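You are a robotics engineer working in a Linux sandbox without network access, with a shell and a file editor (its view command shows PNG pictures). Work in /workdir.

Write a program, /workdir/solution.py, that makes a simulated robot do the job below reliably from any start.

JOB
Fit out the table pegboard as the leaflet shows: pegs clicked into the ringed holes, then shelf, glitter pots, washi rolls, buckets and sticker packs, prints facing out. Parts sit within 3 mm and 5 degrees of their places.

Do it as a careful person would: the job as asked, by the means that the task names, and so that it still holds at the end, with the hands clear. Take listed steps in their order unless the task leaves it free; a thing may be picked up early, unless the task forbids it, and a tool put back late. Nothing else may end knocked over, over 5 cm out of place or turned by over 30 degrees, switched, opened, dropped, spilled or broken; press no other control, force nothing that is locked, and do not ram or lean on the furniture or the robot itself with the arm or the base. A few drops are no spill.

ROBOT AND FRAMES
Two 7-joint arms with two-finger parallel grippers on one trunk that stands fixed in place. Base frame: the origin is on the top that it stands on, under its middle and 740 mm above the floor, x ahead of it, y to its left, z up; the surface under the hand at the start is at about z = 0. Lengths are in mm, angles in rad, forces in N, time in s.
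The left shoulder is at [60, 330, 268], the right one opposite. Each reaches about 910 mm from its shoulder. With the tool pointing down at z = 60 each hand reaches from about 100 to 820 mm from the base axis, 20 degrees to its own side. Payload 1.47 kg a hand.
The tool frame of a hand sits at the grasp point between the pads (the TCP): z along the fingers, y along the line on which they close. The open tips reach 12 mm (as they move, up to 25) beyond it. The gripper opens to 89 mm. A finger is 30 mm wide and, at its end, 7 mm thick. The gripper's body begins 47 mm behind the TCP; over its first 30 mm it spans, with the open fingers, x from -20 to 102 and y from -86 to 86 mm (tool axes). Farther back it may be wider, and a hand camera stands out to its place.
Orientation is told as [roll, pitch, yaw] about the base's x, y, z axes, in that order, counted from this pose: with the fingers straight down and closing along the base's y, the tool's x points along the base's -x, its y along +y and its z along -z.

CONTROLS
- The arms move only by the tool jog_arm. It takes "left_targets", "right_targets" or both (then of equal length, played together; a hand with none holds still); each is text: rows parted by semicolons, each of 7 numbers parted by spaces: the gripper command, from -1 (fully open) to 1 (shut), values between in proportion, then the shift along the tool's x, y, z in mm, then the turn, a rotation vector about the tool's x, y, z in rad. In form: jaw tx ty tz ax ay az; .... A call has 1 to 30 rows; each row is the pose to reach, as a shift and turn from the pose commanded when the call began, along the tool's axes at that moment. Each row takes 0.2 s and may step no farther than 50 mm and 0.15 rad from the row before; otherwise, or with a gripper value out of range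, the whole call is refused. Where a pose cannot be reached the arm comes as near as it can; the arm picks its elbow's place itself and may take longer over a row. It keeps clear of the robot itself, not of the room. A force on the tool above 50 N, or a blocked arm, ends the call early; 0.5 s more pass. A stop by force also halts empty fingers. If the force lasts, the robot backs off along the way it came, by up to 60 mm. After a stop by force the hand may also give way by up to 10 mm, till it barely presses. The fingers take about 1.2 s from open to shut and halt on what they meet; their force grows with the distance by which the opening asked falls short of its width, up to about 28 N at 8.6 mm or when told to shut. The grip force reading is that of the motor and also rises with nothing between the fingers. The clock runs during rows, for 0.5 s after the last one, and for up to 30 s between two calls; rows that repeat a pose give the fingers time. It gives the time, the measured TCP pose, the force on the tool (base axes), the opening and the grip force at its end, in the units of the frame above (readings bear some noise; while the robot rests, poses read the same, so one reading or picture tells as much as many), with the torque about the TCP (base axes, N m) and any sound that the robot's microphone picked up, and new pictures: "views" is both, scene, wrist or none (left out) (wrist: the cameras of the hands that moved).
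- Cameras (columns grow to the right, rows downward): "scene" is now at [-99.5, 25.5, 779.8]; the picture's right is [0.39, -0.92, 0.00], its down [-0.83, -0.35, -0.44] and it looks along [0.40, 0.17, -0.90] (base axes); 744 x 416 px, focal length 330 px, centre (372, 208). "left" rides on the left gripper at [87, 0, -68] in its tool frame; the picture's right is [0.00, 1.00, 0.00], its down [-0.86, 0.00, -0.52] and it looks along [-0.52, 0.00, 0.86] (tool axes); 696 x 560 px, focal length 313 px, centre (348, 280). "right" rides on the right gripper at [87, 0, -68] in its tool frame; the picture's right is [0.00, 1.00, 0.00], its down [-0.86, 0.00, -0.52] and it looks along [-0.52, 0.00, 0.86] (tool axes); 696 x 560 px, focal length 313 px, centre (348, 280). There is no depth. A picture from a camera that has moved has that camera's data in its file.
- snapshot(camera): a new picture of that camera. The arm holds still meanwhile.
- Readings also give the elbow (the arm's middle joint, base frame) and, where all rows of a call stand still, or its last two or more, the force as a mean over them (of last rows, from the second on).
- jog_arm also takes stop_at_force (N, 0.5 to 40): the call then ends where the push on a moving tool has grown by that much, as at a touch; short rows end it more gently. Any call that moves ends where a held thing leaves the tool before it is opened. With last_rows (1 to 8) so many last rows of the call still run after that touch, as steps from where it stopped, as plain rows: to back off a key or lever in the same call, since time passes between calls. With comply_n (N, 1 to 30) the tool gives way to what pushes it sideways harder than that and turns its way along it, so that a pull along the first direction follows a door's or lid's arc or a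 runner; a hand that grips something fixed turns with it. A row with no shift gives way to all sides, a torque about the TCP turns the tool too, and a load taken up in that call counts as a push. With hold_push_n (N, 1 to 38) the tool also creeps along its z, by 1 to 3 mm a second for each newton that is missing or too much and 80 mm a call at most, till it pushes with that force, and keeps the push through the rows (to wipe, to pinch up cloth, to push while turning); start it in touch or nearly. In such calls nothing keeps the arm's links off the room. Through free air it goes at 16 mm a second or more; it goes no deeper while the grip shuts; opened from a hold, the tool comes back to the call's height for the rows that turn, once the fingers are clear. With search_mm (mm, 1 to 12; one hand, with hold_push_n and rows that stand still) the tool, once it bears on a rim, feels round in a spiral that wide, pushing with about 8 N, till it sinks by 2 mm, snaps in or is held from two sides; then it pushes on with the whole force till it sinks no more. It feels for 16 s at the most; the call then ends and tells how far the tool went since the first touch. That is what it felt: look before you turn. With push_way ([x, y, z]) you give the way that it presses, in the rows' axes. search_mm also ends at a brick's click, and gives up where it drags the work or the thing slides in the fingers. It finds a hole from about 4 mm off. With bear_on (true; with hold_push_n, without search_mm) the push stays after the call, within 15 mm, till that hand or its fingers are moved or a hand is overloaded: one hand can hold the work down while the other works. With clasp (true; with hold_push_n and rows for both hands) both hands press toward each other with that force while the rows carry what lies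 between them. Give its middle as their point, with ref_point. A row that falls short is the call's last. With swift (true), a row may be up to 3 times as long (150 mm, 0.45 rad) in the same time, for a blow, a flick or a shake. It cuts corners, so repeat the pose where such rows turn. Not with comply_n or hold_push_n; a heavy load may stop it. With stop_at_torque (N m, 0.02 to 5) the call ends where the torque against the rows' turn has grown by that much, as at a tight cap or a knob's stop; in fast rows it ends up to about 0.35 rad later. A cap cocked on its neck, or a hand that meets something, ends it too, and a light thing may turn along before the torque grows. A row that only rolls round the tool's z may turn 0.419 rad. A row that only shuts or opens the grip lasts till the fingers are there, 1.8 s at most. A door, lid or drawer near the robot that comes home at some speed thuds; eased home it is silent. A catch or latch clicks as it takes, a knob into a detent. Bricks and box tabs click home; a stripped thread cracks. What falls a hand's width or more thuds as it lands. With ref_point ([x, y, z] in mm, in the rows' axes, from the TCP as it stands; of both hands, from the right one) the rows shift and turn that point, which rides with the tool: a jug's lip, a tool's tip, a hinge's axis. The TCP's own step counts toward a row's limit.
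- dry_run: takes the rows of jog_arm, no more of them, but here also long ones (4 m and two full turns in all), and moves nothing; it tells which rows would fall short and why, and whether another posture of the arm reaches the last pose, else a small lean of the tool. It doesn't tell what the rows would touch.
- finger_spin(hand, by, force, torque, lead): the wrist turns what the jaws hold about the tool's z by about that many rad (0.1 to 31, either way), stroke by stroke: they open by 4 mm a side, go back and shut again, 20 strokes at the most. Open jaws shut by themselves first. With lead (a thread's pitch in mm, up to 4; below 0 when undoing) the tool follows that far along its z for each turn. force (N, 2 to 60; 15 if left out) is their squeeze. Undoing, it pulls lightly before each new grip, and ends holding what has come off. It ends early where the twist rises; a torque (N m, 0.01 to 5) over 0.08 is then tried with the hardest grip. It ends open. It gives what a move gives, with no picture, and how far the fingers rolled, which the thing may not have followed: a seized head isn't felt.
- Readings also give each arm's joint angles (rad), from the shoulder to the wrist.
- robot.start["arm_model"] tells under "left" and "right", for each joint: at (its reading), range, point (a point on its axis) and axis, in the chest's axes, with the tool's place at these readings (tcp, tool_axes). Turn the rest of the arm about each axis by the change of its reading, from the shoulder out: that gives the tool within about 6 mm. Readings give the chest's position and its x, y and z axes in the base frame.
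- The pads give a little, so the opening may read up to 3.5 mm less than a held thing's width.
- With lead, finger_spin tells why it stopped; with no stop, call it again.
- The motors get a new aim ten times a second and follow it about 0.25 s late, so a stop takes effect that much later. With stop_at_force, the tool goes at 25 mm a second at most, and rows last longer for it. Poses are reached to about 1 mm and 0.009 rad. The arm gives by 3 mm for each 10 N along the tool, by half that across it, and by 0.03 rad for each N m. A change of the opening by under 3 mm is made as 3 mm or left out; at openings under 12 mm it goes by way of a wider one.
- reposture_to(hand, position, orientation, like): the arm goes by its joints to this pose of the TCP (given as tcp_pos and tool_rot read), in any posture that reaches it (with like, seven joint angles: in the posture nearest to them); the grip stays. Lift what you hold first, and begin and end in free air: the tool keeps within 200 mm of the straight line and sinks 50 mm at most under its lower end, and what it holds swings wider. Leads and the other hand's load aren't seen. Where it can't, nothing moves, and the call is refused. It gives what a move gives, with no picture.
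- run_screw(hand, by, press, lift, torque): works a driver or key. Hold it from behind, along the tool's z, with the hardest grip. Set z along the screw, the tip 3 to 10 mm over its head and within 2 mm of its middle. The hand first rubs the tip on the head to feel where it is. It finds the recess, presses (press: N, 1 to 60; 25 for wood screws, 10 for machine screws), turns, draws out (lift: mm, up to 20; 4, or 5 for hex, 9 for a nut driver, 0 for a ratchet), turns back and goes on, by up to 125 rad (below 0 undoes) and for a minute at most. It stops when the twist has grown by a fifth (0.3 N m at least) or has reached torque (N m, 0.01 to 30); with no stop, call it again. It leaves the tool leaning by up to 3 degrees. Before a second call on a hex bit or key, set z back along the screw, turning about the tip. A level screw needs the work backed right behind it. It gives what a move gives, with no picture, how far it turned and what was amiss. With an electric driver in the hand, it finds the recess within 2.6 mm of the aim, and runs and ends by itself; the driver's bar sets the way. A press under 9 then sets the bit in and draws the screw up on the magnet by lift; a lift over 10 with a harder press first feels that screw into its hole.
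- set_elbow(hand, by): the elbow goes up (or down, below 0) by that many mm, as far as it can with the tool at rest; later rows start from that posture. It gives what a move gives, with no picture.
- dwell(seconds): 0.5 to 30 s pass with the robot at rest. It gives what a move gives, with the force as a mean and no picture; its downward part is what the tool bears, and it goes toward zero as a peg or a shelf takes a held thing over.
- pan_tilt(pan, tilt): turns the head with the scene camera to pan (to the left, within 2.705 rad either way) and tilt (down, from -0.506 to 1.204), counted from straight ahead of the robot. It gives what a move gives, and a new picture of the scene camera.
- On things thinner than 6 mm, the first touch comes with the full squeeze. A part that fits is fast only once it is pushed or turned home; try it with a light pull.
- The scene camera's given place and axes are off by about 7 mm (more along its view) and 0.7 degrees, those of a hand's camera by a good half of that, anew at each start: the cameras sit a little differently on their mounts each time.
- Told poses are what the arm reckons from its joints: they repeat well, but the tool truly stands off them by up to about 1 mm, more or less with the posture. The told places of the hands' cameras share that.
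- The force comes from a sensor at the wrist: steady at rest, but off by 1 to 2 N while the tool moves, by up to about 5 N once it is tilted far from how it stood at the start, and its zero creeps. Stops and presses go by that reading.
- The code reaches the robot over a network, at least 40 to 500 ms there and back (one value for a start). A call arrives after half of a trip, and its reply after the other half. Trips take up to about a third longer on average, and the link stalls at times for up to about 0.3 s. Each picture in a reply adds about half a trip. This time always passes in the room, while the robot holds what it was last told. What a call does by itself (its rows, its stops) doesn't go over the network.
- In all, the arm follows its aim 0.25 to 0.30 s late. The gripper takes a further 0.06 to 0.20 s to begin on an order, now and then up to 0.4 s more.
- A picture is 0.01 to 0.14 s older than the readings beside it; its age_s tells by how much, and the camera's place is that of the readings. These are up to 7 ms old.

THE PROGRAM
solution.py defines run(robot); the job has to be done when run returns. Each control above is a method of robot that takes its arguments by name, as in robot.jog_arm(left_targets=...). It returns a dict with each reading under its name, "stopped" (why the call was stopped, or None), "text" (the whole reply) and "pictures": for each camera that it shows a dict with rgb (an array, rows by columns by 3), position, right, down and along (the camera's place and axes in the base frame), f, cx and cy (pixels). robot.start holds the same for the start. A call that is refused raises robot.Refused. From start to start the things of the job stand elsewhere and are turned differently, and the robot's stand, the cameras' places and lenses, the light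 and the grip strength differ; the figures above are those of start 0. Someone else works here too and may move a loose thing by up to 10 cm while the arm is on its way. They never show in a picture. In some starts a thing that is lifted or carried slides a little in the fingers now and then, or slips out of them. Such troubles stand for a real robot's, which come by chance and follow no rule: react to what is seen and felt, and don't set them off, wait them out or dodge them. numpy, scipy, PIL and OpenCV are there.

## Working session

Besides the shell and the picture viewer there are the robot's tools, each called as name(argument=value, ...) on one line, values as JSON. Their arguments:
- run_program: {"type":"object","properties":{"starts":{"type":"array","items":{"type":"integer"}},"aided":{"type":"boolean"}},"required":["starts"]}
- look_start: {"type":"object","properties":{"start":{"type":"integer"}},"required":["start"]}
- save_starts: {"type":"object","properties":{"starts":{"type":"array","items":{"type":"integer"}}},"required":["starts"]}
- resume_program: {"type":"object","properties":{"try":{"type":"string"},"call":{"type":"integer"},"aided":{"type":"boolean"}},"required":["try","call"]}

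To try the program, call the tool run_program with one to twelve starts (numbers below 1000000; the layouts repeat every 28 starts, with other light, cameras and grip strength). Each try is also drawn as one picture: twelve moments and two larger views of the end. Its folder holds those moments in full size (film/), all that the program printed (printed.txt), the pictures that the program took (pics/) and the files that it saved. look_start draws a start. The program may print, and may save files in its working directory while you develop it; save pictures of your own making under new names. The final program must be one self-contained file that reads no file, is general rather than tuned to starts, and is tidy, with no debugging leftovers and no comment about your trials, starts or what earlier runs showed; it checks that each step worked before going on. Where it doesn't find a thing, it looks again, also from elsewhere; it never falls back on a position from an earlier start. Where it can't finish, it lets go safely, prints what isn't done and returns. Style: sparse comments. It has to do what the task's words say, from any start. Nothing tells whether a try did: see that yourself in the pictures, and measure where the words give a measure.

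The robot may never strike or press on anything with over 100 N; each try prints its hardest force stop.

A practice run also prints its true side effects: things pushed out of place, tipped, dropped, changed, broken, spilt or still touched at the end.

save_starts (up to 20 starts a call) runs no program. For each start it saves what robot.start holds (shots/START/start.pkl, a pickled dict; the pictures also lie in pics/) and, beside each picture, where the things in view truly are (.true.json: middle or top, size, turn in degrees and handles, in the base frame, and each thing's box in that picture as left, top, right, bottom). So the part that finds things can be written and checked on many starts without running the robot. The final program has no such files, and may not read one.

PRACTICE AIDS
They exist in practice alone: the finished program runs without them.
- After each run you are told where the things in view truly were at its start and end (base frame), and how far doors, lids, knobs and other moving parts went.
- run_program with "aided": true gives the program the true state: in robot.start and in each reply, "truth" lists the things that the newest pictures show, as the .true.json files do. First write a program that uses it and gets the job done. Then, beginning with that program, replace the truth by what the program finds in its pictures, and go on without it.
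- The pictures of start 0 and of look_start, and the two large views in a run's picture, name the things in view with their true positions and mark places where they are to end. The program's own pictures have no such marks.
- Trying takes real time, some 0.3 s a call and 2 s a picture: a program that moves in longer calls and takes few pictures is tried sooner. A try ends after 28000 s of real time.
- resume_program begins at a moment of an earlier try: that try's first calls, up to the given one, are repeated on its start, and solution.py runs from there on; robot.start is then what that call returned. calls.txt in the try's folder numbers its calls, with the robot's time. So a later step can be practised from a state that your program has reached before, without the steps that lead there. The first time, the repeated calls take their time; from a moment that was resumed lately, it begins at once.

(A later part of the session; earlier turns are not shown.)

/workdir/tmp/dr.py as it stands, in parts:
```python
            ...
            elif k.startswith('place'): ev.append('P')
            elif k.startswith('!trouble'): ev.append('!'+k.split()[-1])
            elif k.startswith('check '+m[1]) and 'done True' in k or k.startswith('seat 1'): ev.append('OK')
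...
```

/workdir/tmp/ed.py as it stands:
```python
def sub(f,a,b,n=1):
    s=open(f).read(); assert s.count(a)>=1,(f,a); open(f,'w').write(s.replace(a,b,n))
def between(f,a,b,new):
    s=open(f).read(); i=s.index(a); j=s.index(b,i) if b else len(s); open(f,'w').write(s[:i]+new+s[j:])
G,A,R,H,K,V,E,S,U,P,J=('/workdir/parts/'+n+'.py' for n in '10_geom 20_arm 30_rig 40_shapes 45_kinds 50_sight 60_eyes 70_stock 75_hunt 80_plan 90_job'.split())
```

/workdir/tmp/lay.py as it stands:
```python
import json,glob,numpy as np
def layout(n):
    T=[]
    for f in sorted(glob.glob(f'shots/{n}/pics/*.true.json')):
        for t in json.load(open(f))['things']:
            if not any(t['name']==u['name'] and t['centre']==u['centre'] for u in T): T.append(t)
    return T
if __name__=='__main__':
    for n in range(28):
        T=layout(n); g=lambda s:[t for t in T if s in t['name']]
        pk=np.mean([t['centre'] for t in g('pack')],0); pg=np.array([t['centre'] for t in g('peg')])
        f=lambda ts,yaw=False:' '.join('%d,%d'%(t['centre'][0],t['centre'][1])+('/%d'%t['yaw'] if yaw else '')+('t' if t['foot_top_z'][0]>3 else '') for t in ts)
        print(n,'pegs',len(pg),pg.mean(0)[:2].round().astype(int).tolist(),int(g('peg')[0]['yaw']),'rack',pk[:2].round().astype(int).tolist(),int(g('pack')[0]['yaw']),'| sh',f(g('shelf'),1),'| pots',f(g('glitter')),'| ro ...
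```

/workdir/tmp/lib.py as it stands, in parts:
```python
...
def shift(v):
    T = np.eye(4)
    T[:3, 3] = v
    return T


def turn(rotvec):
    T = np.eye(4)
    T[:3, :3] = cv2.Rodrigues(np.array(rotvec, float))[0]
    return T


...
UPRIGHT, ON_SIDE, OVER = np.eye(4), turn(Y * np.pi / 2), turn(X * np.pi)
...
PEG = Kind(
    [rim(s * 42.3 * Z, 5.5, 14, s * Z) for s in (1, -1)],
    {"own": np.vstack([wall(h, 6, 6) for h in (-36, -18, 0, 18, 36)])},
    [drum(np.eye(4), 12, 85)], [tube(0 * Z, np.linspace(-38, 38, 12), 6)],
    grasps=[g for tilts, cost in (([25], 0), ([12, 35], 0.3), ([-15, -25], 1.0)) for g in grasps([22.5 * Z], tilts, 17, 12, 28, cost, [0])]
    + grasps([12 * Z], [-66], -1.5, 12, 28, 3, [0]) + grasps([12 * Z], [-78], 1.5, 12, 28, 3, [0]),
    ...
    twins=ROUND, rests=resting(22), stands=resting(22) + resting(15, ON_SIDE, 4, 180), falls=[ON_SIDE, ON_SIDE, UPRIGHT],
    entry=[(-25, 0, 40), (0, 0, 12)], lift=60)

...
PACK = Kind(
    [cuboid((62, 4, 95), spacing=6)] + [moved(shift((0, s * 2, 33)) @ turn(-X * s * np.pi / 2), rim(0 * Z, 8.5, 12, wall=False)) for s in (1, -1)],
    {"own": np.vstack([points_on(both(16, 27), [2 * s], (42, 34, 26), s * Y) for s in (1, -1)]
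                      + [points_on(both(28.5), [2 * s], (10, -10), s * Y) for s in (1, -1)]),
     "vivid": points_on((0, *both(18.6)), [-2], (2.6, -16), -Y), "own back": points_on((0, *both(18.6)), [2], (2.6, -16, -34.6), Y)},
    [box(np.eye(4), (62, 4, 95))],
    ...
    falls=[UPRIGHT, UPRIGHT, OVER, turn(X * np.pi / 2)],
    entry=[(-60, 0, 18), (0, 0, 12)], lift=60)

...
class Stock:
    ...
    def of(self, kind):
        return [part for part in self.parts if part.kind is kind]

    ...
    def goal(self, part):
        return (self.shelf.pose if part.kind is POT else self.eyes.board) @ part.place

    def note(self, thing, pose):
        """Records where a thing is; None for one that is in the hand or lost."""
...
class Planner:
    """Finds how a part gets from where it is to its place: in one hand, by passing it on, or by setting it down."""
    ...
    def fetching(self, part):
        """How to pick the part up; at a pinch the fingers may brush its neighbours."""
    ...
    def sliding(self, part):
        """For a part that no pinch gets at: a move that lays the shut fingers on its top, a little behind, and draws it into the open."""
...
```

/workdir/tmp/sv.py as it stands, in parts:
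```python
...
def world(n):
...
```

```bash
cd /workdir/tmp && cat > e.py <<'EOF'
from ed import *
sub(K,'''    entry=[(-25, 0, 40), (0, 0, 12)], lift=60)''','''    lean=shift(0.7 * Y), entry=[(-25, 0, 40), (0, 0, 12)], lift=60)''')
sub(K,'''    entry=[(-60, 0, 18), (0, 0, 12)], lift=60)''','''    lean=shift(1.0 * Y), entry=[(-60, 0, 18), (0, 0, 12)], lift=60)''')
EOF
python e.py; cd ..; for s in 198 200 201 203 204 205 206 207 208; do echo "== $s: $(grep '>>>' runs/029_start$s/log.txt | grep -E 'trouble|DROP|^>>> (mend|press|slide)' | sed -E 's/^>>> +//; s/!trouble //; s/ t[0-9]+ #([0-9]+).*/#\1/' | cut -c1-50 | tr '\n' ';')"; done
```

```text
== 198: no place to look from look;mend black roll#461;mend red bucket#713;mend pink pot#864;
== 200: the right arm did not get through (stopped in row ;the right arm did not get through (stopped in row ;DROP peg 9 #260 at [ 500. -356.  324.] hung False;the left arm did not get through (stopped in row 1;the left arm did not get through (stopped in row 1;DROP peg 9 #326 at [ 432. -261.  279.] hung False;the hands can't get at it advance;the hands can't get at it advance;it is not to be found seek;the arm can't follow fail;the right arm did not get through (stopped in row ;the right arm did not get through (stopped in row ;DROP teal bucket #845 at [329. -46. 129.] hung Fal;no clear way for the arm route;no clear way for the arm route;no clear way for the arm fail;the hands can't get at it advance;the hands can't get at it advance;the hands can't get at it advance;
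== 201: the arm can't follow fail;no clear way for the arm route;no clear way for the arm route;mend dot pack#744;
== 203: mend shelf#272;the fingers missed it fail;it was not where it had been pick;no place to look from look;it was not where it had been pick;
== 204: it was not where it had been pick;the right arm did not get through (stopped in row ;the right arm did not get through (stopped in row ;DROP red bucket #617 at [271. -26.  71.] hung Fals;reposture_to was refused: it found no way there; n;no place to look from look;mend red bucket#670;
== 205: mend red bucket#637;
== 206: mend teal bucket#739;
== 207: no clear way for the arm route;mend shelf#720;mend red bucket#731;no place to look from look;
== 208: the fingers missed it fail;the arm can't follow fail;the arm can't follow fail;reposture_to was refused: it found no way there; n;mend teal bucket#613;
```

```bash
cd /workdir; grep '>>>' runs/029_start200/log.txt | awk '/pick peg 8/{f=1} /pick shelf/{f=0} f' | cut -c5-175 | head -70
```

```text
pick peg 8 t425 #188 left cost 3.2 g2
  confirm v25l True L0.75 moved [-0.   0.  -0.5] -
 place t446 #199 cost 1.6
  slid v26l False L0.66 arm [-0.1 -0.3  0.4] -
  seat 1 [-0.5 -1.9  0.2] [-2.5 -2.4 -2.9]
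pick peg 9 t495 #241 right cost 4.0 g0
  confirm v27r True L0.81 moved [-0.8  1.7 -0.1] -
 place t534 #257 cost 2.7
  !trouble the right arm did not get through (stopped in row 8 (right hand): the held thing left the tool; the commanded pose is now the measured one) expect
  !trouble the right arm did not get through (stopped in row 8 (right hand): the held thing left the tool; the commanded pose is now the measured one) fail
  DROP peg 9 #260 at [ 500. -356.  324.] hung False
  SEEK peg 9 #260 fallen True near [ 500.13 -355.6   323.8 ]
   search [ 478. -354.] v28r,29r 0.35 [ 488. -356.   22.] -
   search [374. 122.] v28r,29r 0.54 [363. 233.  52.] -
   search [ 538. -246.] v28r,29r 0.69 [ 548. -237.   -2.] -
   search [425. -70.] v28r,29r 0.57 [436. -82.  21.] -
   search [481. -54.] v28r,29r 0.71 [520.  19.  25.] -
  review gold pot v30r,31r moved [ 1.  3. -0.] est-true [ 0.8  2.1 -0.3] yaw 138 tilt 0
  review blue pot v30r,31r moved [ 1.  3. -0.] est-true [ 1.2  1.9 -0.1] yaw 107 tilt 0
   search [520.  19.] v30r,31r 0.32 [518.  49.  23.] -
   verify 0.00 None
   search [ 548. -237.] v32r,33r 0.69 [ 551. -239.   -2.] -
   verify 0.69 [ 550.8 -239.1   -2.4  130.5   12.  -113.2]
   hunt cpu 14 t 60 found True
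  SEEK peg 9 #286 fallen True near [ 550.8  -239.06   -2.37]
   search [ 494. -238.] v34r,35r 0.69 [ 550. -238.    1.] -
   search [376. 122.] v34r,35r 0.41 [372.  60.  29.] -
   search [ 546. -242.] v34r,35r 0.67 [ 545. -239.   -3.] -
   search [565.  34.] v34r,35r 0.51 [550.  48.  10.] -
   search [ 602. -238.] v34r,35r 0.67 [ 551. -237.    4.] -
  review red bucket v36r,37r moved [ 3.  4. -1.] est-true [3.1 4.5 0.5] yaw 70 tilt 0
   search [ 550. -238.] v36r,37r 0.67 [ 550. -238.    2.] -
   verify 0.67 [ 550.1 -237.8    1.9  126.5    9.6 -119.1]
   hunt cpu 14 t 47 found True
pick peg 9 t652 #304 left cost 12.4 p15
  confirm v38l,39l True L0.68 moved [-3.1 -1.5  4.1] -
 hand_over t695 #323 cost 6.2
  !trouble the left arm did not get through (stopped in row 13 (left hand): the held thing left the tool; the commanded pose is now the measured one) expect
  !trouble the left arm did not get through (stopped in row 13 (left hand): the held thing left the tool; the commanded pose is now the measured one) fail
  DROP peg 9 #326 at [ 432. -261.  279.] hung False
  SEEK peg 9 #326 fallen True near [ 431.8  -261.04  279.33]
  review dot pack v40r,41r moved [-7. -0. -2.] est-true [ 0.1  1.1 -1.2] yaw -90 tilt 0
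   search [ 434. -314.] v40r,41r 0.15 [ 386. -308.    8.] -
   search [376. 122.] v40r,41r 0.00
   search [ 470. -450.] v40r,41r 0.56 [ 464. -433.   30.] -
   search [ 606. -382.] v40r,41r 0.32 [ 598. -335.   12.] -
   search [ 506. -390.] v40r,41r 0.19 [ 528. -398.   10.] -
   search [ 510. -390.] v40r,41r,42r 0.23 [ 528. -398.   10.] -
   search [ 586. -374.] v40r,41r,42r 0.29 [ 569. -301.   41.] -
   search [561.  50.] v40r,41r,42r 0.41 [511.  56.  34.] -
   search [ 470. -442.] v40r,41r,42r,43r 0.56 [ 466. -435.   24.] -
   search [ 586. -382.] v40r,41r,42r,43r 0.60 [ 570. -322.   40.] -
   search [ 506. -390.] v40r,41r,42r,43r 0.62 [ 465. -432.    7.] -
   search [ 465. -432.] v44r,45r 0.61 [ 465. -429.   11.] -
   verify 0.61 [ 464.8 -428.7   10.7  -86.1   69.4   72.6]
   hunt cpu 32 t 76 found True
  SEEK peg 9 #347 fallen True near [ 464.83 -428.71   10.69]
   search [ 466. -430.] v46r,47r 0.65 [ 467. -433.   22.] -
   search [376. 122.] v46r,47r 0.00
   search [ 470. -442.] v46r,47r 0.63 [ 467. -433.   22.] -
   search [ 466. -386.] v46r,47r 0.65 [ 467. -433.   22.] -
   search [ 182. -374.] v46r,47r 0.62 [ 141. -345.   18.] -
   search [ 467. -433.] v48r,49r 0.59 [ 466. -431.   10.] -
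   verify 0.59 [ 466.3 -430.8   10.4   64.1   75.6  -61.1]
   hunt cpu 14 t 36 found True
  !trouble the hands can't get at it advance
  SEEK peg 9 #361 fallen True near [ 466.28 -430.77   10.42]
   search [ 466. -430.] v50r,51r 0.64 [ 466. -432.   13.] -
   search [376. 122.] v50r,51r 0.00
   search [ 470. -442.] v50r,51r 0.64 [ 466. -432.   13.] -
```

```bash
cd /workdir; export OMP_NUM_THREADS=1; RUN=029 python tmp/pv.py 3 0.75 200:44:465,-430,12 200:45:465,-430,12 200:48:465,-430,12 200:49:465,-430,12 200:50:465,-430,12 200:51:465,-430,12; cat tmp/pv.py; grep '>>>' runs/029_start200/log.txt | grep -n -E 'peg 9|verify|END' | tail -32 | cut -c1-150
```

```text
# pv.py cols scale start:view[:x,y,z] ... raw pictures (brightened), marking a point; env RUN
import sys,os,glob; sys.path.insert(0,'tmp')
from dbg import *
R=os.environ.get('RUN','026'); ims=[]; C={}
for a in sys.argv[3:]:
    s,v,*ps=a.split(':'); D=C.get(s) or C.setdefault(s,load_run(f'runs/{R}_start{s}')); V=D['view'](int(v))
    im=np.clip(V.rgb*float(os.environ.get('GAIN',1.25)),0,255).astype(np.uint8); cv2.putText(im,f'{s}:{v}',(5,20),0,.7,(255,0,255),2)
    for p in ps:
        uv=V.pixels(apply(inv(V.pose),np.array(p.split(','),float))); cv2.circle(im,tuple(uv.astype(int).tolist()),22,(255,0,255),1)
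    ims.append(im)
sheet(ims,int(sys.argv[1]),sc=float(sys.argv[2]))
84:>>> pick peg 9 t652 #304 left cost 12.4 p15
89:>>>   DROP peg 9 #326 at [ 432. -261.  279.] hung False
90:>>>   SEEK peg 9 #326 fallen True near [ 431.8  -261.04  279.33]
104:>>>    verify 0.61 [ 464.8 -428.7   10.7  -86.1   69.4   72.6]
106:>>>   SEEK peg 9 #347 fallen True near [ 464.83 -428.71   10.69]
113:>>>    verify 0.59 [ 466.3 -430.8   10.4   64.1   75.6  -61.1]
116:>>>   SEEK peg 9 #361 fallen True near [ 466.28 -430.77   10.42]
123:>>>    verify 0.00 None
128:>>>    verify 0.00 None
130:>>>    verify 0.00 None
135:>>>    verify 0.62 [ 465.3 -432.2   12.   -76.6   64.2   76.6]
138:>>>   SEEK peg 9 #404 fallen True near [ 465.28 -432.19   12.  ]
149:>>>    verify 0.00 None
154:>>>    verify 0.00 None
162:>>>    verify 0.00 None
171:>>>    verify 0.00 None
173:>>>    verify 0.00 None
178:>>>    verify 0.00 None
186:>>>    verify 0.00 None
246:>>>    verify 0.71 [321.9 -20.1  31.8  50.6 -69.9 -28.1]
284:>>>   SEEK peg 9 #1015 fallen True near [ 465.28 -432.19   12.  ]
292:>>>    verify 0.61 [ 469.6 -431.1   12.    62.2   73.5  -62.2]
294:>>>   SEEK peg 9 #1028 fallen True near [ 469.56 -431.06   12.01]
301:>>>    verify 0.00 None
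307:>>>    verify 0.63 [ 469.9 -431.    12.   -76.4   64.4   76.4]
310:>>>   SEEK peg 9 #1058 fallen True near [ 469.86 -431.01   12.  ]
321:>>>    verify 0.00 None
326:>>>    verify 0.00 None
328:>>>    verify 0.60 [ 469.7 -431.4   12.   -76.5   64.3   76.5]
331:>>>   SEEK peg 9 #1089 fallen True near [ 469.66 -431.35   12.  ]
338:>>>    verify 0.61 [ 469.6 -431.3   12.   -76.4   64.4   76.4]
341:>>> END 2576.4 cpu 459 rss 444 board [ 575.4 -169.2  100.4] ['peg 9', 'dot pack']
```

View /workdir/tmp/m0.png

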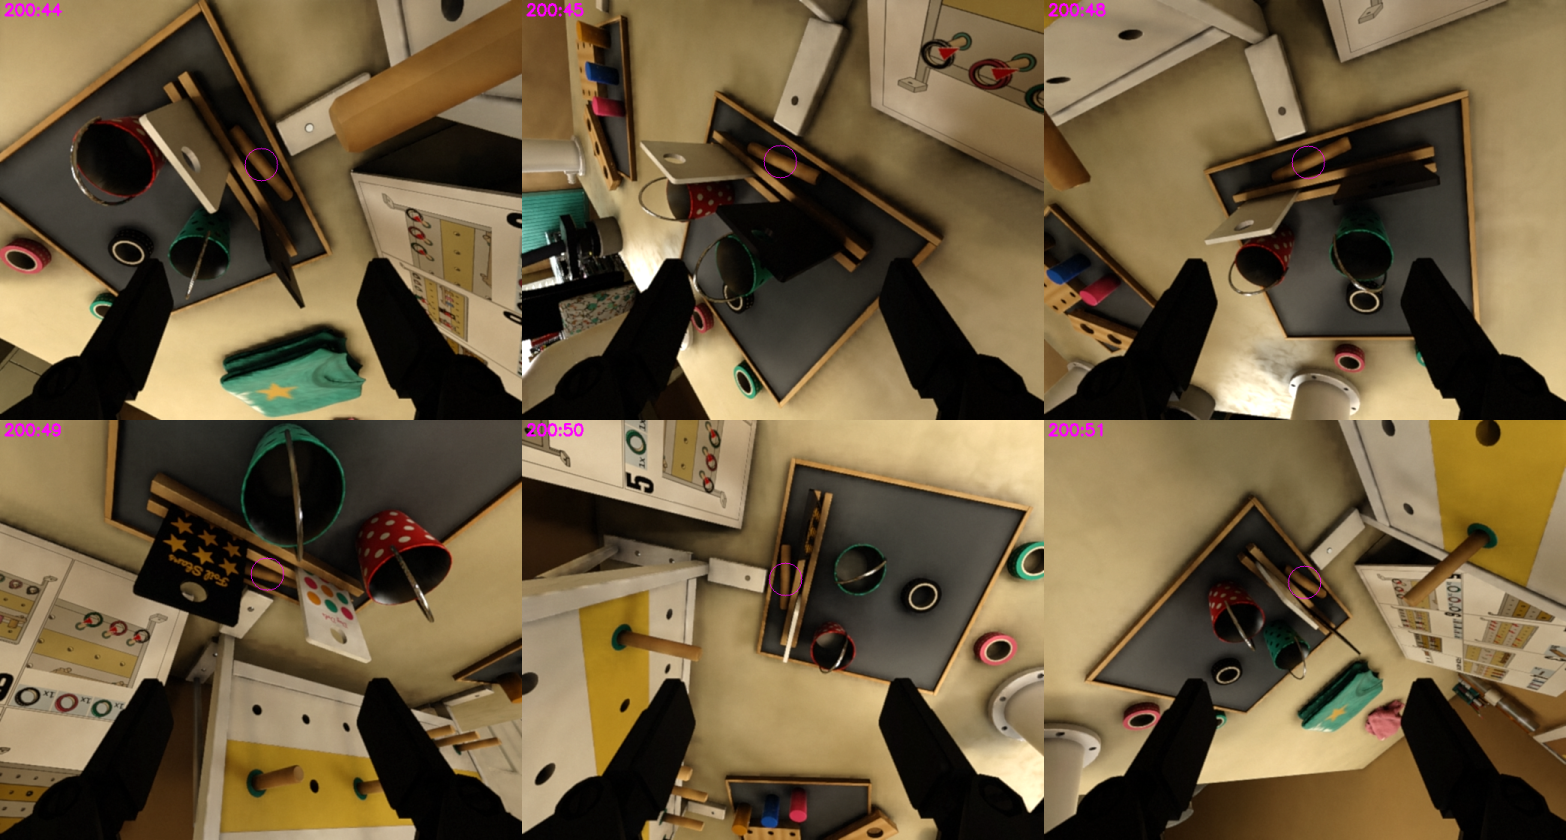

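```bash
cd /workdir; export OMP_NUM_THREADS=1; cat tmp/sv.py; cat > tmp/nk.py <<'EOF'
from sv import *
gi=lambda p,g:next((f'{n}{i}' for n,l in (('g',p.kind.grasps),('p',p.kind.pinches)) for i,x in enumerate(l) if x is g),'?')
AY,AX=turn(X*np.pi/2),ON_SIDE
def nooks(S):
    R,B=S.rack_tray.pose,S.peg_tray.pose
    for x in (114,121.5,129):
        for y in (-50,0,75): yield f'rack ch {x} {y}',R@shift((x,y,12))@AY
    yield 'rack front',R@shift((76,0,12))@AY
    yield 'block ch x',B@shift((128,45,12))@AY
    for y in (111.5,119): yield f'block ch y{y}',B@shift((60,y,12))@AX
    yield 'rim in',R@shift((-60,119,12))@AX
    yield 'rim out side',R@shift((-30,136.5,6))@AX
    yield 'rim out far',R@shift((146.5,60,6))@AY
    yield 'rim out far B',B@shift((146.5,-60,6))@AY
for n in map(int,sys.argv[1:]):
    rig,eyes,S=world(n); P=Planner(rig,S); pegs=S.of(PEG)
    for p in pegs[:8]: p.socket=None; p.hung=True; S.note(p,S.goal(p))
    p=pegs[8]; p.socket=None; p.fallen=True
    for name,T in nooks(S):
        S.note(p,T); o=f'{n} {name:18}'
        for packs in (1,0):
            if not packs: keep={k.name:rig.solids[k.name] for k in S.of(PACK)}; rig.solids.update({k:[] for k in keep})
            t0=time.time(); pl=P.fetching(p); mv=None if pl else P.sliding(p)
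            o+=f" | {f'{pl.hand[0]}{pl.cost:.1f} {gi(p,pl.grasp)} w{pl.grasp.width}' if pl else f'slide {(mv.path[2]-mv.path[1])[:2,3].round()}' if mv else 'NONE':22} {time.time()-t0:.0f}s"
            if not packs: rig.solids.update(keep)
            if pl or 'rack' not in name: break
        print(o,flush=True)
EOF
(timeout 500 python tmp/nk.py 4 > tmp/nk_a.txt 2>&1 &); timeout 500 python tmp/nk.py 8 > tmp/nk_b.txt 2>&1; sleep 20; cat tmp/nk_a.txt tmp/nk_b.txt
```

```text
from dbg import *
from lay import layout
def mk(D):
    class R: start=dict(D['shots'][-1]['now'])
    rig=Rig(R); eyes=Eyes.__new__(Eyes); eyes.rig=rig; eyes.mount=D['mount']; eyes.white=D['white']; eyes.told=D['told']; eyes.put_board(D['board']); return rig,eyes
def world(n):
    st=pickle.load(open(f'shots/{n}/start.pkl','rb'))
    class R: start=st
    rig=Rig(R); eyes=Eyes(rig); B=pickle.load(open('tmp/boards.pkl','rb'))[n]
    eyes.put_board(shift((576 if B[0,3]>551 else 526,B[1,3],100))); S=Stock(rig,eyes); L=layout(n)
    for h in HANDS: rig.now={**rig.now,h+'_joint angles':list(PARK[h])}
    pegs=[t for t in L if 'peg' in t['name']]; B=shift((*pegs[4]['centre'][:2],6))@turn(Z*(pegs[4]['yaw']-90)*DEG)
    pk=[t for t in L if 'pack' in t['name']]; c=np.mean([t['centre'] for t in pk],0); K=shift((c[0],c[1],6))@turn(Z*(pk[0]['yaw']+90)*DEG)
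    S.note(S.peg_tray,B@shift((-60,-45,-6))); S.note(S.rack_tray,K@shift((-100,0,-6)))
    for t in L:
        k,c,T=kind_of(t)
        if k is not PEG: S.note([p for p in S.of(k) if p.colour==c][0],T)
    return rig,eyes,S
4 rack ch 114 -50    | NONE                   2s | r13.3 p46 w85          1s
4 rack ch 114 0      | NONE                   1s | r15.5 p45 w85          2s
4 rack ch 114 75     | r14.6 p31 w12          1s
4 rack ch 121.5 -50  | NONE                   1s | r15.2 p43 w85          2s
4 rack ch 121.5 0    | NONE                   1s | r16.9 p40 w85          2s
4 rack ch 121.5 75   | r14.6 p31 w12          1s
4 rack ch 129 -50    | r13.5 p29 w12          2s
4 rack ch 129 0      | NONE                   1s | r11.9 p0 w12           2s
4 rack ch 129 75     | r14.1 p29 w12          1s
4 rack front         | NONE                   1s | NONE                   1s
4 block ch x         | r15.6 p43 w85          2s
4 block ch y111.5    | r14.9 p46 w85          2s
4 block ch y119      | l14.3 p43 w85          2s
4 rim in             | r6.8 g5 w12            0s
4 rim out side       | r12.8 p44 w85          2s
4 rim out far        | NONE                   1s
4 rim out far B      | slide [-10.  49.]      2s
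8 rack ch 114 -50    | NONE                   3s | r13.6 p46 w85          2s
8 rack ch 114 0      | NONE                   2s | r13.6 p46 w85          2s
8 rack ch 114 75     | l15.0 p31 w12          2s
8 rack ch 121.5 -50  | NONE                   1s | NONE                   1s
8 rack ch 121.5 0    | NONE                   1s | r12.0 p44 w85          1s
8 rack ch 121.5 75   | l15.0 p31 w12          2s
8 rack ch 129 -50    | r14.0 p29 w12          2s
8 rack ch 129 0      | NONE                   1s | r14.3 p45 w85          1s
8 rack ch 129 75     | l14.2 p29 w12          1s
8 rack front         | r14.6 p42 w85          2s
8 block ch x         | l15.3 p43 w85          2s
8 block ch y111.5    | l14.5 p46 w85          2s
8 block ch y119      | l14.0 p42 w85          1s
8 rim in             | r6.8 g6 w12            0s
8 rim out side       | l17.4 p42 w85          3s
8 rim out far        | NONE                   2s
8 rim out far B      | slide [  5. -25.]      1s
```

```bash
cd /workdir && wc -l parts/*.py && cat build.sh && cat tmp/ed.py
```

```text
   104 parts/10_geom.py
   202 parts/20_arm.py
   329 parts/30_rig.py
   131 parts/40_shapes.py
   181 parts/45_kinds.py
   294 parts/50_sight.py
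   194 parts/60_eyes.py
   249 parts/70_stock.py
   176 parts/75_hunt.py
   204 parts/80_plan.py
   441 parts/90_job.py
  2505 total
#!/bin/bash
# build.sh [dev file]: parts -> solution.py (and tmp/lib.py, the plain parts for offline tools)
cd /workdir; cat parts/*.py > solution.py; cp solution.py tmp/lib.py
if [ -n "$1" ]; then cat dev/common.py "$@" >> solution.py; fi
python3 -m py_compile solution.py
def sub(f,a,b,n=1):
    s=open(f).read(); assert s.count(a)>=1,(f,a); open(f,'w').write(s.replace(a,b,n))
def between(f,a,b,new):
    s=open(f).read(); i=s.index(a); j=s.index(b,i) if b else len(s); open(f,'w').write(s[:i]+new+s[j:])
G,A,R,H,K,V,E,S,U,P,J=('/workdir/parts/'+n+'.py' for n in '10_geom 20_arm 30_rig 40_shapes 45_kinds 50_sight 60_eyes 70_stock 75_hunt 80_plan 90_job'.split())
```

```bash
cd /workdir && cat parts/80_plan.py
```

```text
# ---------------------------------------------------------------- choosing hands and grasps

Plan = namedtuple("Plan", "cost hand grasp move")
Meeting = namedtuple("Meeting", "cost give take grasp")
APPROACH, WITHDRAW, MARGIN, BRUSH, LEEWAY = 75.0, 70.0, 0.8, -2.0, 3.0
PASSED_ON = (PEG, SHELF, PACK)
MEETING_POSES = np.array([shift((x, y, 240)) @ spin @ T for x in (300, 370) for y in both(0, 90) for spin in spins(12)
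                          for T in (np.eye(4), OVER, ON_SIDE, inv(ON_SIDE), turn(X * np.pi / 2), turn(-X * np.pi / 2))])
TIPTOES = np.array([tiptoe(spin @ turn(Y * tilt * DEG) @ DOWN @ roll) for spin in spins(16) for tilt in (15, 32, 46, 58) for roll in spins(4)])


def back(T, distance):
    return T @ shift(-distance * Z)


class Planner:
    """Finds how a part gets from where it is to its place: in one hand, by passing it on, or by setting it down."""

    def __init__(self, rig, stock):
        self.rig, self.stock = rig, stock
        self.failed = []

    def parked(self, hand):
        return self.rig.barred(hand, self.rig.joints(hand) if self.rig.parked(hand) else PARK[hand], hand_balls(FULL_OPEN))

    def costs(self, hand, paths):
        """Paths like those that failed come last, and are given up in the end."""
        failures = np.zeros(len(paths))
        for failed_hand, T in self.failed:
            alike = (norm(paths[:, :, :3, 3] - T[:3, 3], axis=2) < 15) & ((paths[:, :, :3, :3] * T[:3, :3]).sum((2, 3)) > 2.85)
            failures += alike.any(1) * (failed_hand == hand)
        return np.where(failures < 4, 2.0 * failures, np.inf)

    def pick_paths(self, part, grasp, pose=None):
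        """Paths that go to a part and lift it, or draw it out from under the board and what hangs on it."""
        kind, pose = part.kind, part.kind.squared(part.pose if pose is None else pose)
        away = kind.lift * (pose[:3, 2] * np.sign(pose[2, 2]) if abs(pose[2, 2]) > (0.85 if kind is PEG else 0.95) else Z)
        overhead = self.rig.solids["board"] + [solid for other in self.stock.parts if other.hung for solid in self.rig.solids[other.name]]
        roofed = cast(apply(pose, kind.edges[:, :3]), Z, overhead, 4).min() < kind.lift
        return np.array([[back(T, APPROACH), T, back(T, APPROACH) if roofed else shift(away) @ T] for T in pose @ kind.twins @ grasp.pose])

    def place_paths(self, part, grasp):
        board = self.stock.eyes.board[:3, :3]
        tools = self.stock.goal(part) @ part.kind.lean @ part.kind.twins @ grasp.pose
        return np.array([[shift(board @ offset) @ T for offset in part.kind.entry] + [T, back(T, WITHDRAW)] for T in tools])

    def mend_paths(self, part, grasp):
        """Paths that take hold of a part on the board and raise it, or that press on a peg's end."""
        places = self.place_paths(part, grasp)
        if part.kind is PEG:
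            return places[:, :2]
        tools = part.pose @ part.kind.lean @ part.kind.twins @ grasp.pose
        raised = shift(part.kind.entry[-1][2] * Z)
        return np.array([[back(T, APPROACH), T, raised @ T, *place[-3:]] for T, place in zip(tools, places)])

    def move(self, hand, part, grasp, paths, near=None, margin=MARGIN):
        return self.rig.choose(hand, paths, hand_balls(grasp.gape), margin, [part.name], near, self.costs(hand, paths), self.parked(OTHER[hand]))

    def ranked(self, part, paths_of, ways, margin=MARGIN):
        """Of some (cost, hand, grasp), those whose paths may do, the likeliest first."""
        rated = []
        for cost, hand, grasp in ways:
            paths = paths_of(part, grasp)
            guess = self.rig.rate(hand, paths, hand_balls(grasp.gape), margin, [part.name], costs=self.costs(hand, paths))[1].min()
            rated.append((cost + guess, hand, grasp))
        return sorted((way for way in rated if np.isfinite(way[0])), key=lambda way: way[0])

    def plans(self, part, paths_of, ways, count, margin=MARGIN):
        """So many of them that do, each with its move."""
        plans = (Plan(cost, hand, grasp, self.move(hand, part, grasp, paths_of(part, grasp), None, margin))
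                 for cost, hand, grasp in self.ranked(part, paths_of, ways, margin))
        return itertools.islice((plan for plan in plans if plan.move), count)

    @staticmethod
    def ways(grasps):
        return [(grasp.cost, hand, grasp) for hand in HANDS for grasp in grasps]

    def placers(self, part):
        return self.ranked(part, self.place_paths, self.ways(part.kind.grasps))

    def placing(self, hand, part, grasp, near=None):
        return self.move(hand, part, grasp, self.place_paths(part, grasp), near) if grasp.cost < MAKESHIFT else None

    def mending(self, part):
        plans = self.plans(part, self.mend_paths, self.ways(PRESSES if part.kind is PEG else part.kind.grasps), 4)
        return min(plans, key=lambda plan: plan.move.cost + plan.grasp.cost, default=None)

    def direct(self, part, pose, placers):
        best = None
        for guess, hand, grasp, pick in self.plans(part, partial(self.pick_paths, pose=pose), placers, 12):
            if best and guess > best.cost - 0.3:
                break
            place = self.placing(hand, part, grasp, pick.last)
            if place and (best is None or pick.cost + place.cost + grasp.cost < best.cost):
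                best = Plan(pick.cost + place.cost + grasp.cost, hand, grasp, pick)
        return best

    def meeting(self, hand, part, grasp, placers):
        """Where and how the other hand can take the part over."""
        rig, taker, pairs = self.rig, OTHER[hand], []

        def swept(T, grasp):
            return [placed(back(T, d), hand_balls(grasp.gape if d else grasp.width)) for d in (0, 0.1, 28, 60)]

        held = swept(grasp.pose, grasp)
        for cost, _, wanted in (way for way in placers if way[1] == taker):
            for T in part.kind.twins @ wanted.pose:
                taking = swept(T, wanted)
                room = min(ball_gap(np.vstack(held), taking[0]), ball_gap(held[0], np.vstack(taking)))
                if room > 4:
                    pairs.append((cost + max(14 - room, 0) / 5, wanted._replace(pose=T)))
        holding = np.vstack([hand_balls(grasp.gape), placed(inv(grasp.pose), part.kind.load)])
        for cost, wanted in sorted(pairs, key=lambda pair: pair[0])[:6]:
            tools = {hand: MEETING_POSES @ grasp.pose, taker: MEETING_POSES @ wanted.pose}
            awkward = sum(norm(T[:, :3, 3] - 247 * T[:, :3, 2] - SHOULDER[h], axis=1) / 200 + 2 * np.maximum(T[:, 2, 2] + 0.2, 0) for h, T in tools.items())
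            easy = np.argsort(awkward + 0.8 * (MEETING_POSES[:, 2, 2] < 0.9))[:60]
            gives = np.array([[T, back(T, WITHDRAW)] for T in tools[hand][easy]])
            takes = np.array([[back(T, APPROACH), T] for T in tools[taker][easy]])
            guess = (rig.rate(hand, gives, holding, 25, [part.name], costs=self.costs(hand, gives))[1]
                     + rig.rate(taker, takes, hand_balls(wanted.gape), 25, [part.name], costs=self.costs(taker, takes))[1])
            for n in np.argsort(guess)[:min(4, np.isfinite(guess).sum())]:
                give = rig.choose(hand, gives[n:n + 1], holding, 25, [part.name], other=self.parked(taker))
                take = give and rig.choose(taker, takes[n:n + 1], hand_balls(wanted.gape), 25, [part.name],
                                           other=rig.barred(hand, give.first, NO_LOAD))
                if take and self.placing(taker, part, wanted, take.last):
                    return Meeting(cost + give.cost + take.cost, give, take, wanted)
        return None

    def onward(self, part, pose, placers):
        """A pick from which the part goes to its place without being set down."""
        plan = self.direct(part, pose, placers)
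        if plan or part.kind not in PASSED_ON:
            return plan
        takers = {hand for _, hand, _ in placers}
        givers = [way for way in self.ways(part.kind.grasps + part.kind.pinches * (part.kind is PACK)) if OTHER[way[1]] in takers]
        plans = self.plans(part, partial(self.pick_paths, pose=pose), givers, 8)
        return next((plan for plan in plans if self.meeting(plan.hand, part, plan.grasp, placers)), None)

    def staging(self, hand, part, grasp, placers=None):
        """A move that sets the part down on a free spot; with placers, on one from which it can go on."""
        stock, kind = self.stock, part.kind
        rests = [shift(LEEWAY * Z) @ rest for rest in kind.stands]
        rests = [rest for rest in rests if clearance(placed(rest @ kind.twins @ grasp.pose, hand_balls(grasp.gape)), [TABLE]).max() > 0.4]
        if not rests:
            return None
        spots = stock.spots(30)
        spots = spots[(spots[:, 0] > 150) & (spots[:, 0] < stock.eyes.board[0, 3] - 130)]
        spots[:, 2] = stock.floor(spots)
        poses = np.array([shift(spot) @ rest for spot in spots for rest in rests])
        room = clearance(placed(poses, kind.load), self.rig.room(("floors", part.name)))
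        far = np.max([norm(poses[:, :2, 3] - SHOULDER[h][:2], axis=1) for h in HANDS], 0)
        far += 2 * np.maximum(260 - np.min([norm(poses[:, :2, 3] - SHOULDER[h][:2], axis=1) for h in HANDS], 0), 0)
        order = np.argsort(far / 100 + np.maximum(55 - room, 0) / 12 + 1.5 * (poses[:, 2, 2] < 0.9) + 1e3 * (room < 14))[:(room >= 14).sum()]
        dead_ends = 0
        for _ in range(40):
            if not len(order) or dead_ends > 6:
                break
            pose = poses[order[0]]
            put = self.move(hand, part, grasp, self.pick_paths(part, grasp, pose)[:, ::-1])
            if put and (placers is None or self.onward(part, shift(-LEEWAY * Z) @ pose, placers)):
                return put
            alike = (norm(poses[order, :3, 3] - pose[:3, 3], axis=1) < 70) & ((poses[order, :3, :3] * pose[:3, :3]).sum((1, 2)) > 2.6)
            order, dead_ends = order[~alike], dead_ends + bool(put)
        return None

    def relay(self, hand, part, grasp, placers):
        """A meeting or a move to a free spot, for a part that this hand can't place."""
        ways = [partial(self.staging, hand, part, grasp, placers), partial(self.meeting, hand, part, grasp, placers)]
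        return next(filter(None, (way() for way in (ways[::-1] if part.kind in PASSED_ON else ways))), None)

    def fetching(self, part):
        """How to pick the part up; at a pinch the fingers may brush its neighbours."""
        placers = self.placers(part)
        plan = self.onward(part, part.pose, placers)
        if plan or not placers:
            return plan
        makeshifts = []
        for margin in (MARGIN, BRUSH):
            for plan in self.plans(part, self.pick_paths, self.ways(part.kind.grasps + part.kind.pinches), 4, margin):
                if self.relay(plan.hand, part, plan.grasp, placers):
                    return plan
                makeshifts.append(plan)
        return next((plan for plan in makeshifts if self.staging(plan.hand, part, plan.grasp)), None)

    def sliding(self, part):
        """For a part that no pinch gets at: a move that lays the shut fingers on its top, a little behind, and draws it into the open."""
        balls, solids = placed(part.pose, part.kind.load * (1, 1, 1, 1 / 1.2)), self.rig.room(("floors", part.name))
        slides = np.array([0 * Z, *(way * distance for way in ring_of(16) for distance in (25, 50, 85))])
        swept = np.array([[placed(shift(slide * s + 2 * Z), balls) for s in np.linspace(0, 1, 7)] for slide in slides])
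        room = clearance(swept, solids)
        above = clearance(columns(part.pose[:3, 3] + slides + 75 * Z, 0)[:, None], solids + list(COLUMN.values()))
        gain = np.where(room.min(1) > min(room[0, 0], 0) - 1, np.minimum(above, 70) + np.minimum(room[:, -1], 15) - norm(slides, axis=1) / 10, -np.inf)
        tops = balls[balls[:, 2] + balls[:, 3] > (balls[:, 2] + balls[:, 3]).max() - 4]
        tops = tops[[(tops[:, :3] @ way).argmax() for way in ring_of(6)]]
        for slide in slides[np.argsort(-gain)[:min((gain > gain[0] + 5).sum(), 8)]]:
            spots = np.unique(tops[:, :3] + tops[:, 3:] * (0.8 * Z - 0.6 * unit(slide)), axis=0)
            paths = np.array([[back(T, APPROACH), T, shift(slide) @ T, back(shift(slide) @ T, 40)] for spot in spots for T in shift(spot) @ TIPTOES])
            moves = [self.rig.choose(hand, paths, hand_balls(0), MARGIN, [part.name], None, self.costs(hand, paths), self.parked(OTHER[hand])) for hand in HANDS]
            if any(moves):
                return min(filter(None, moves), key=lambda move: move.cost)
        return None
```

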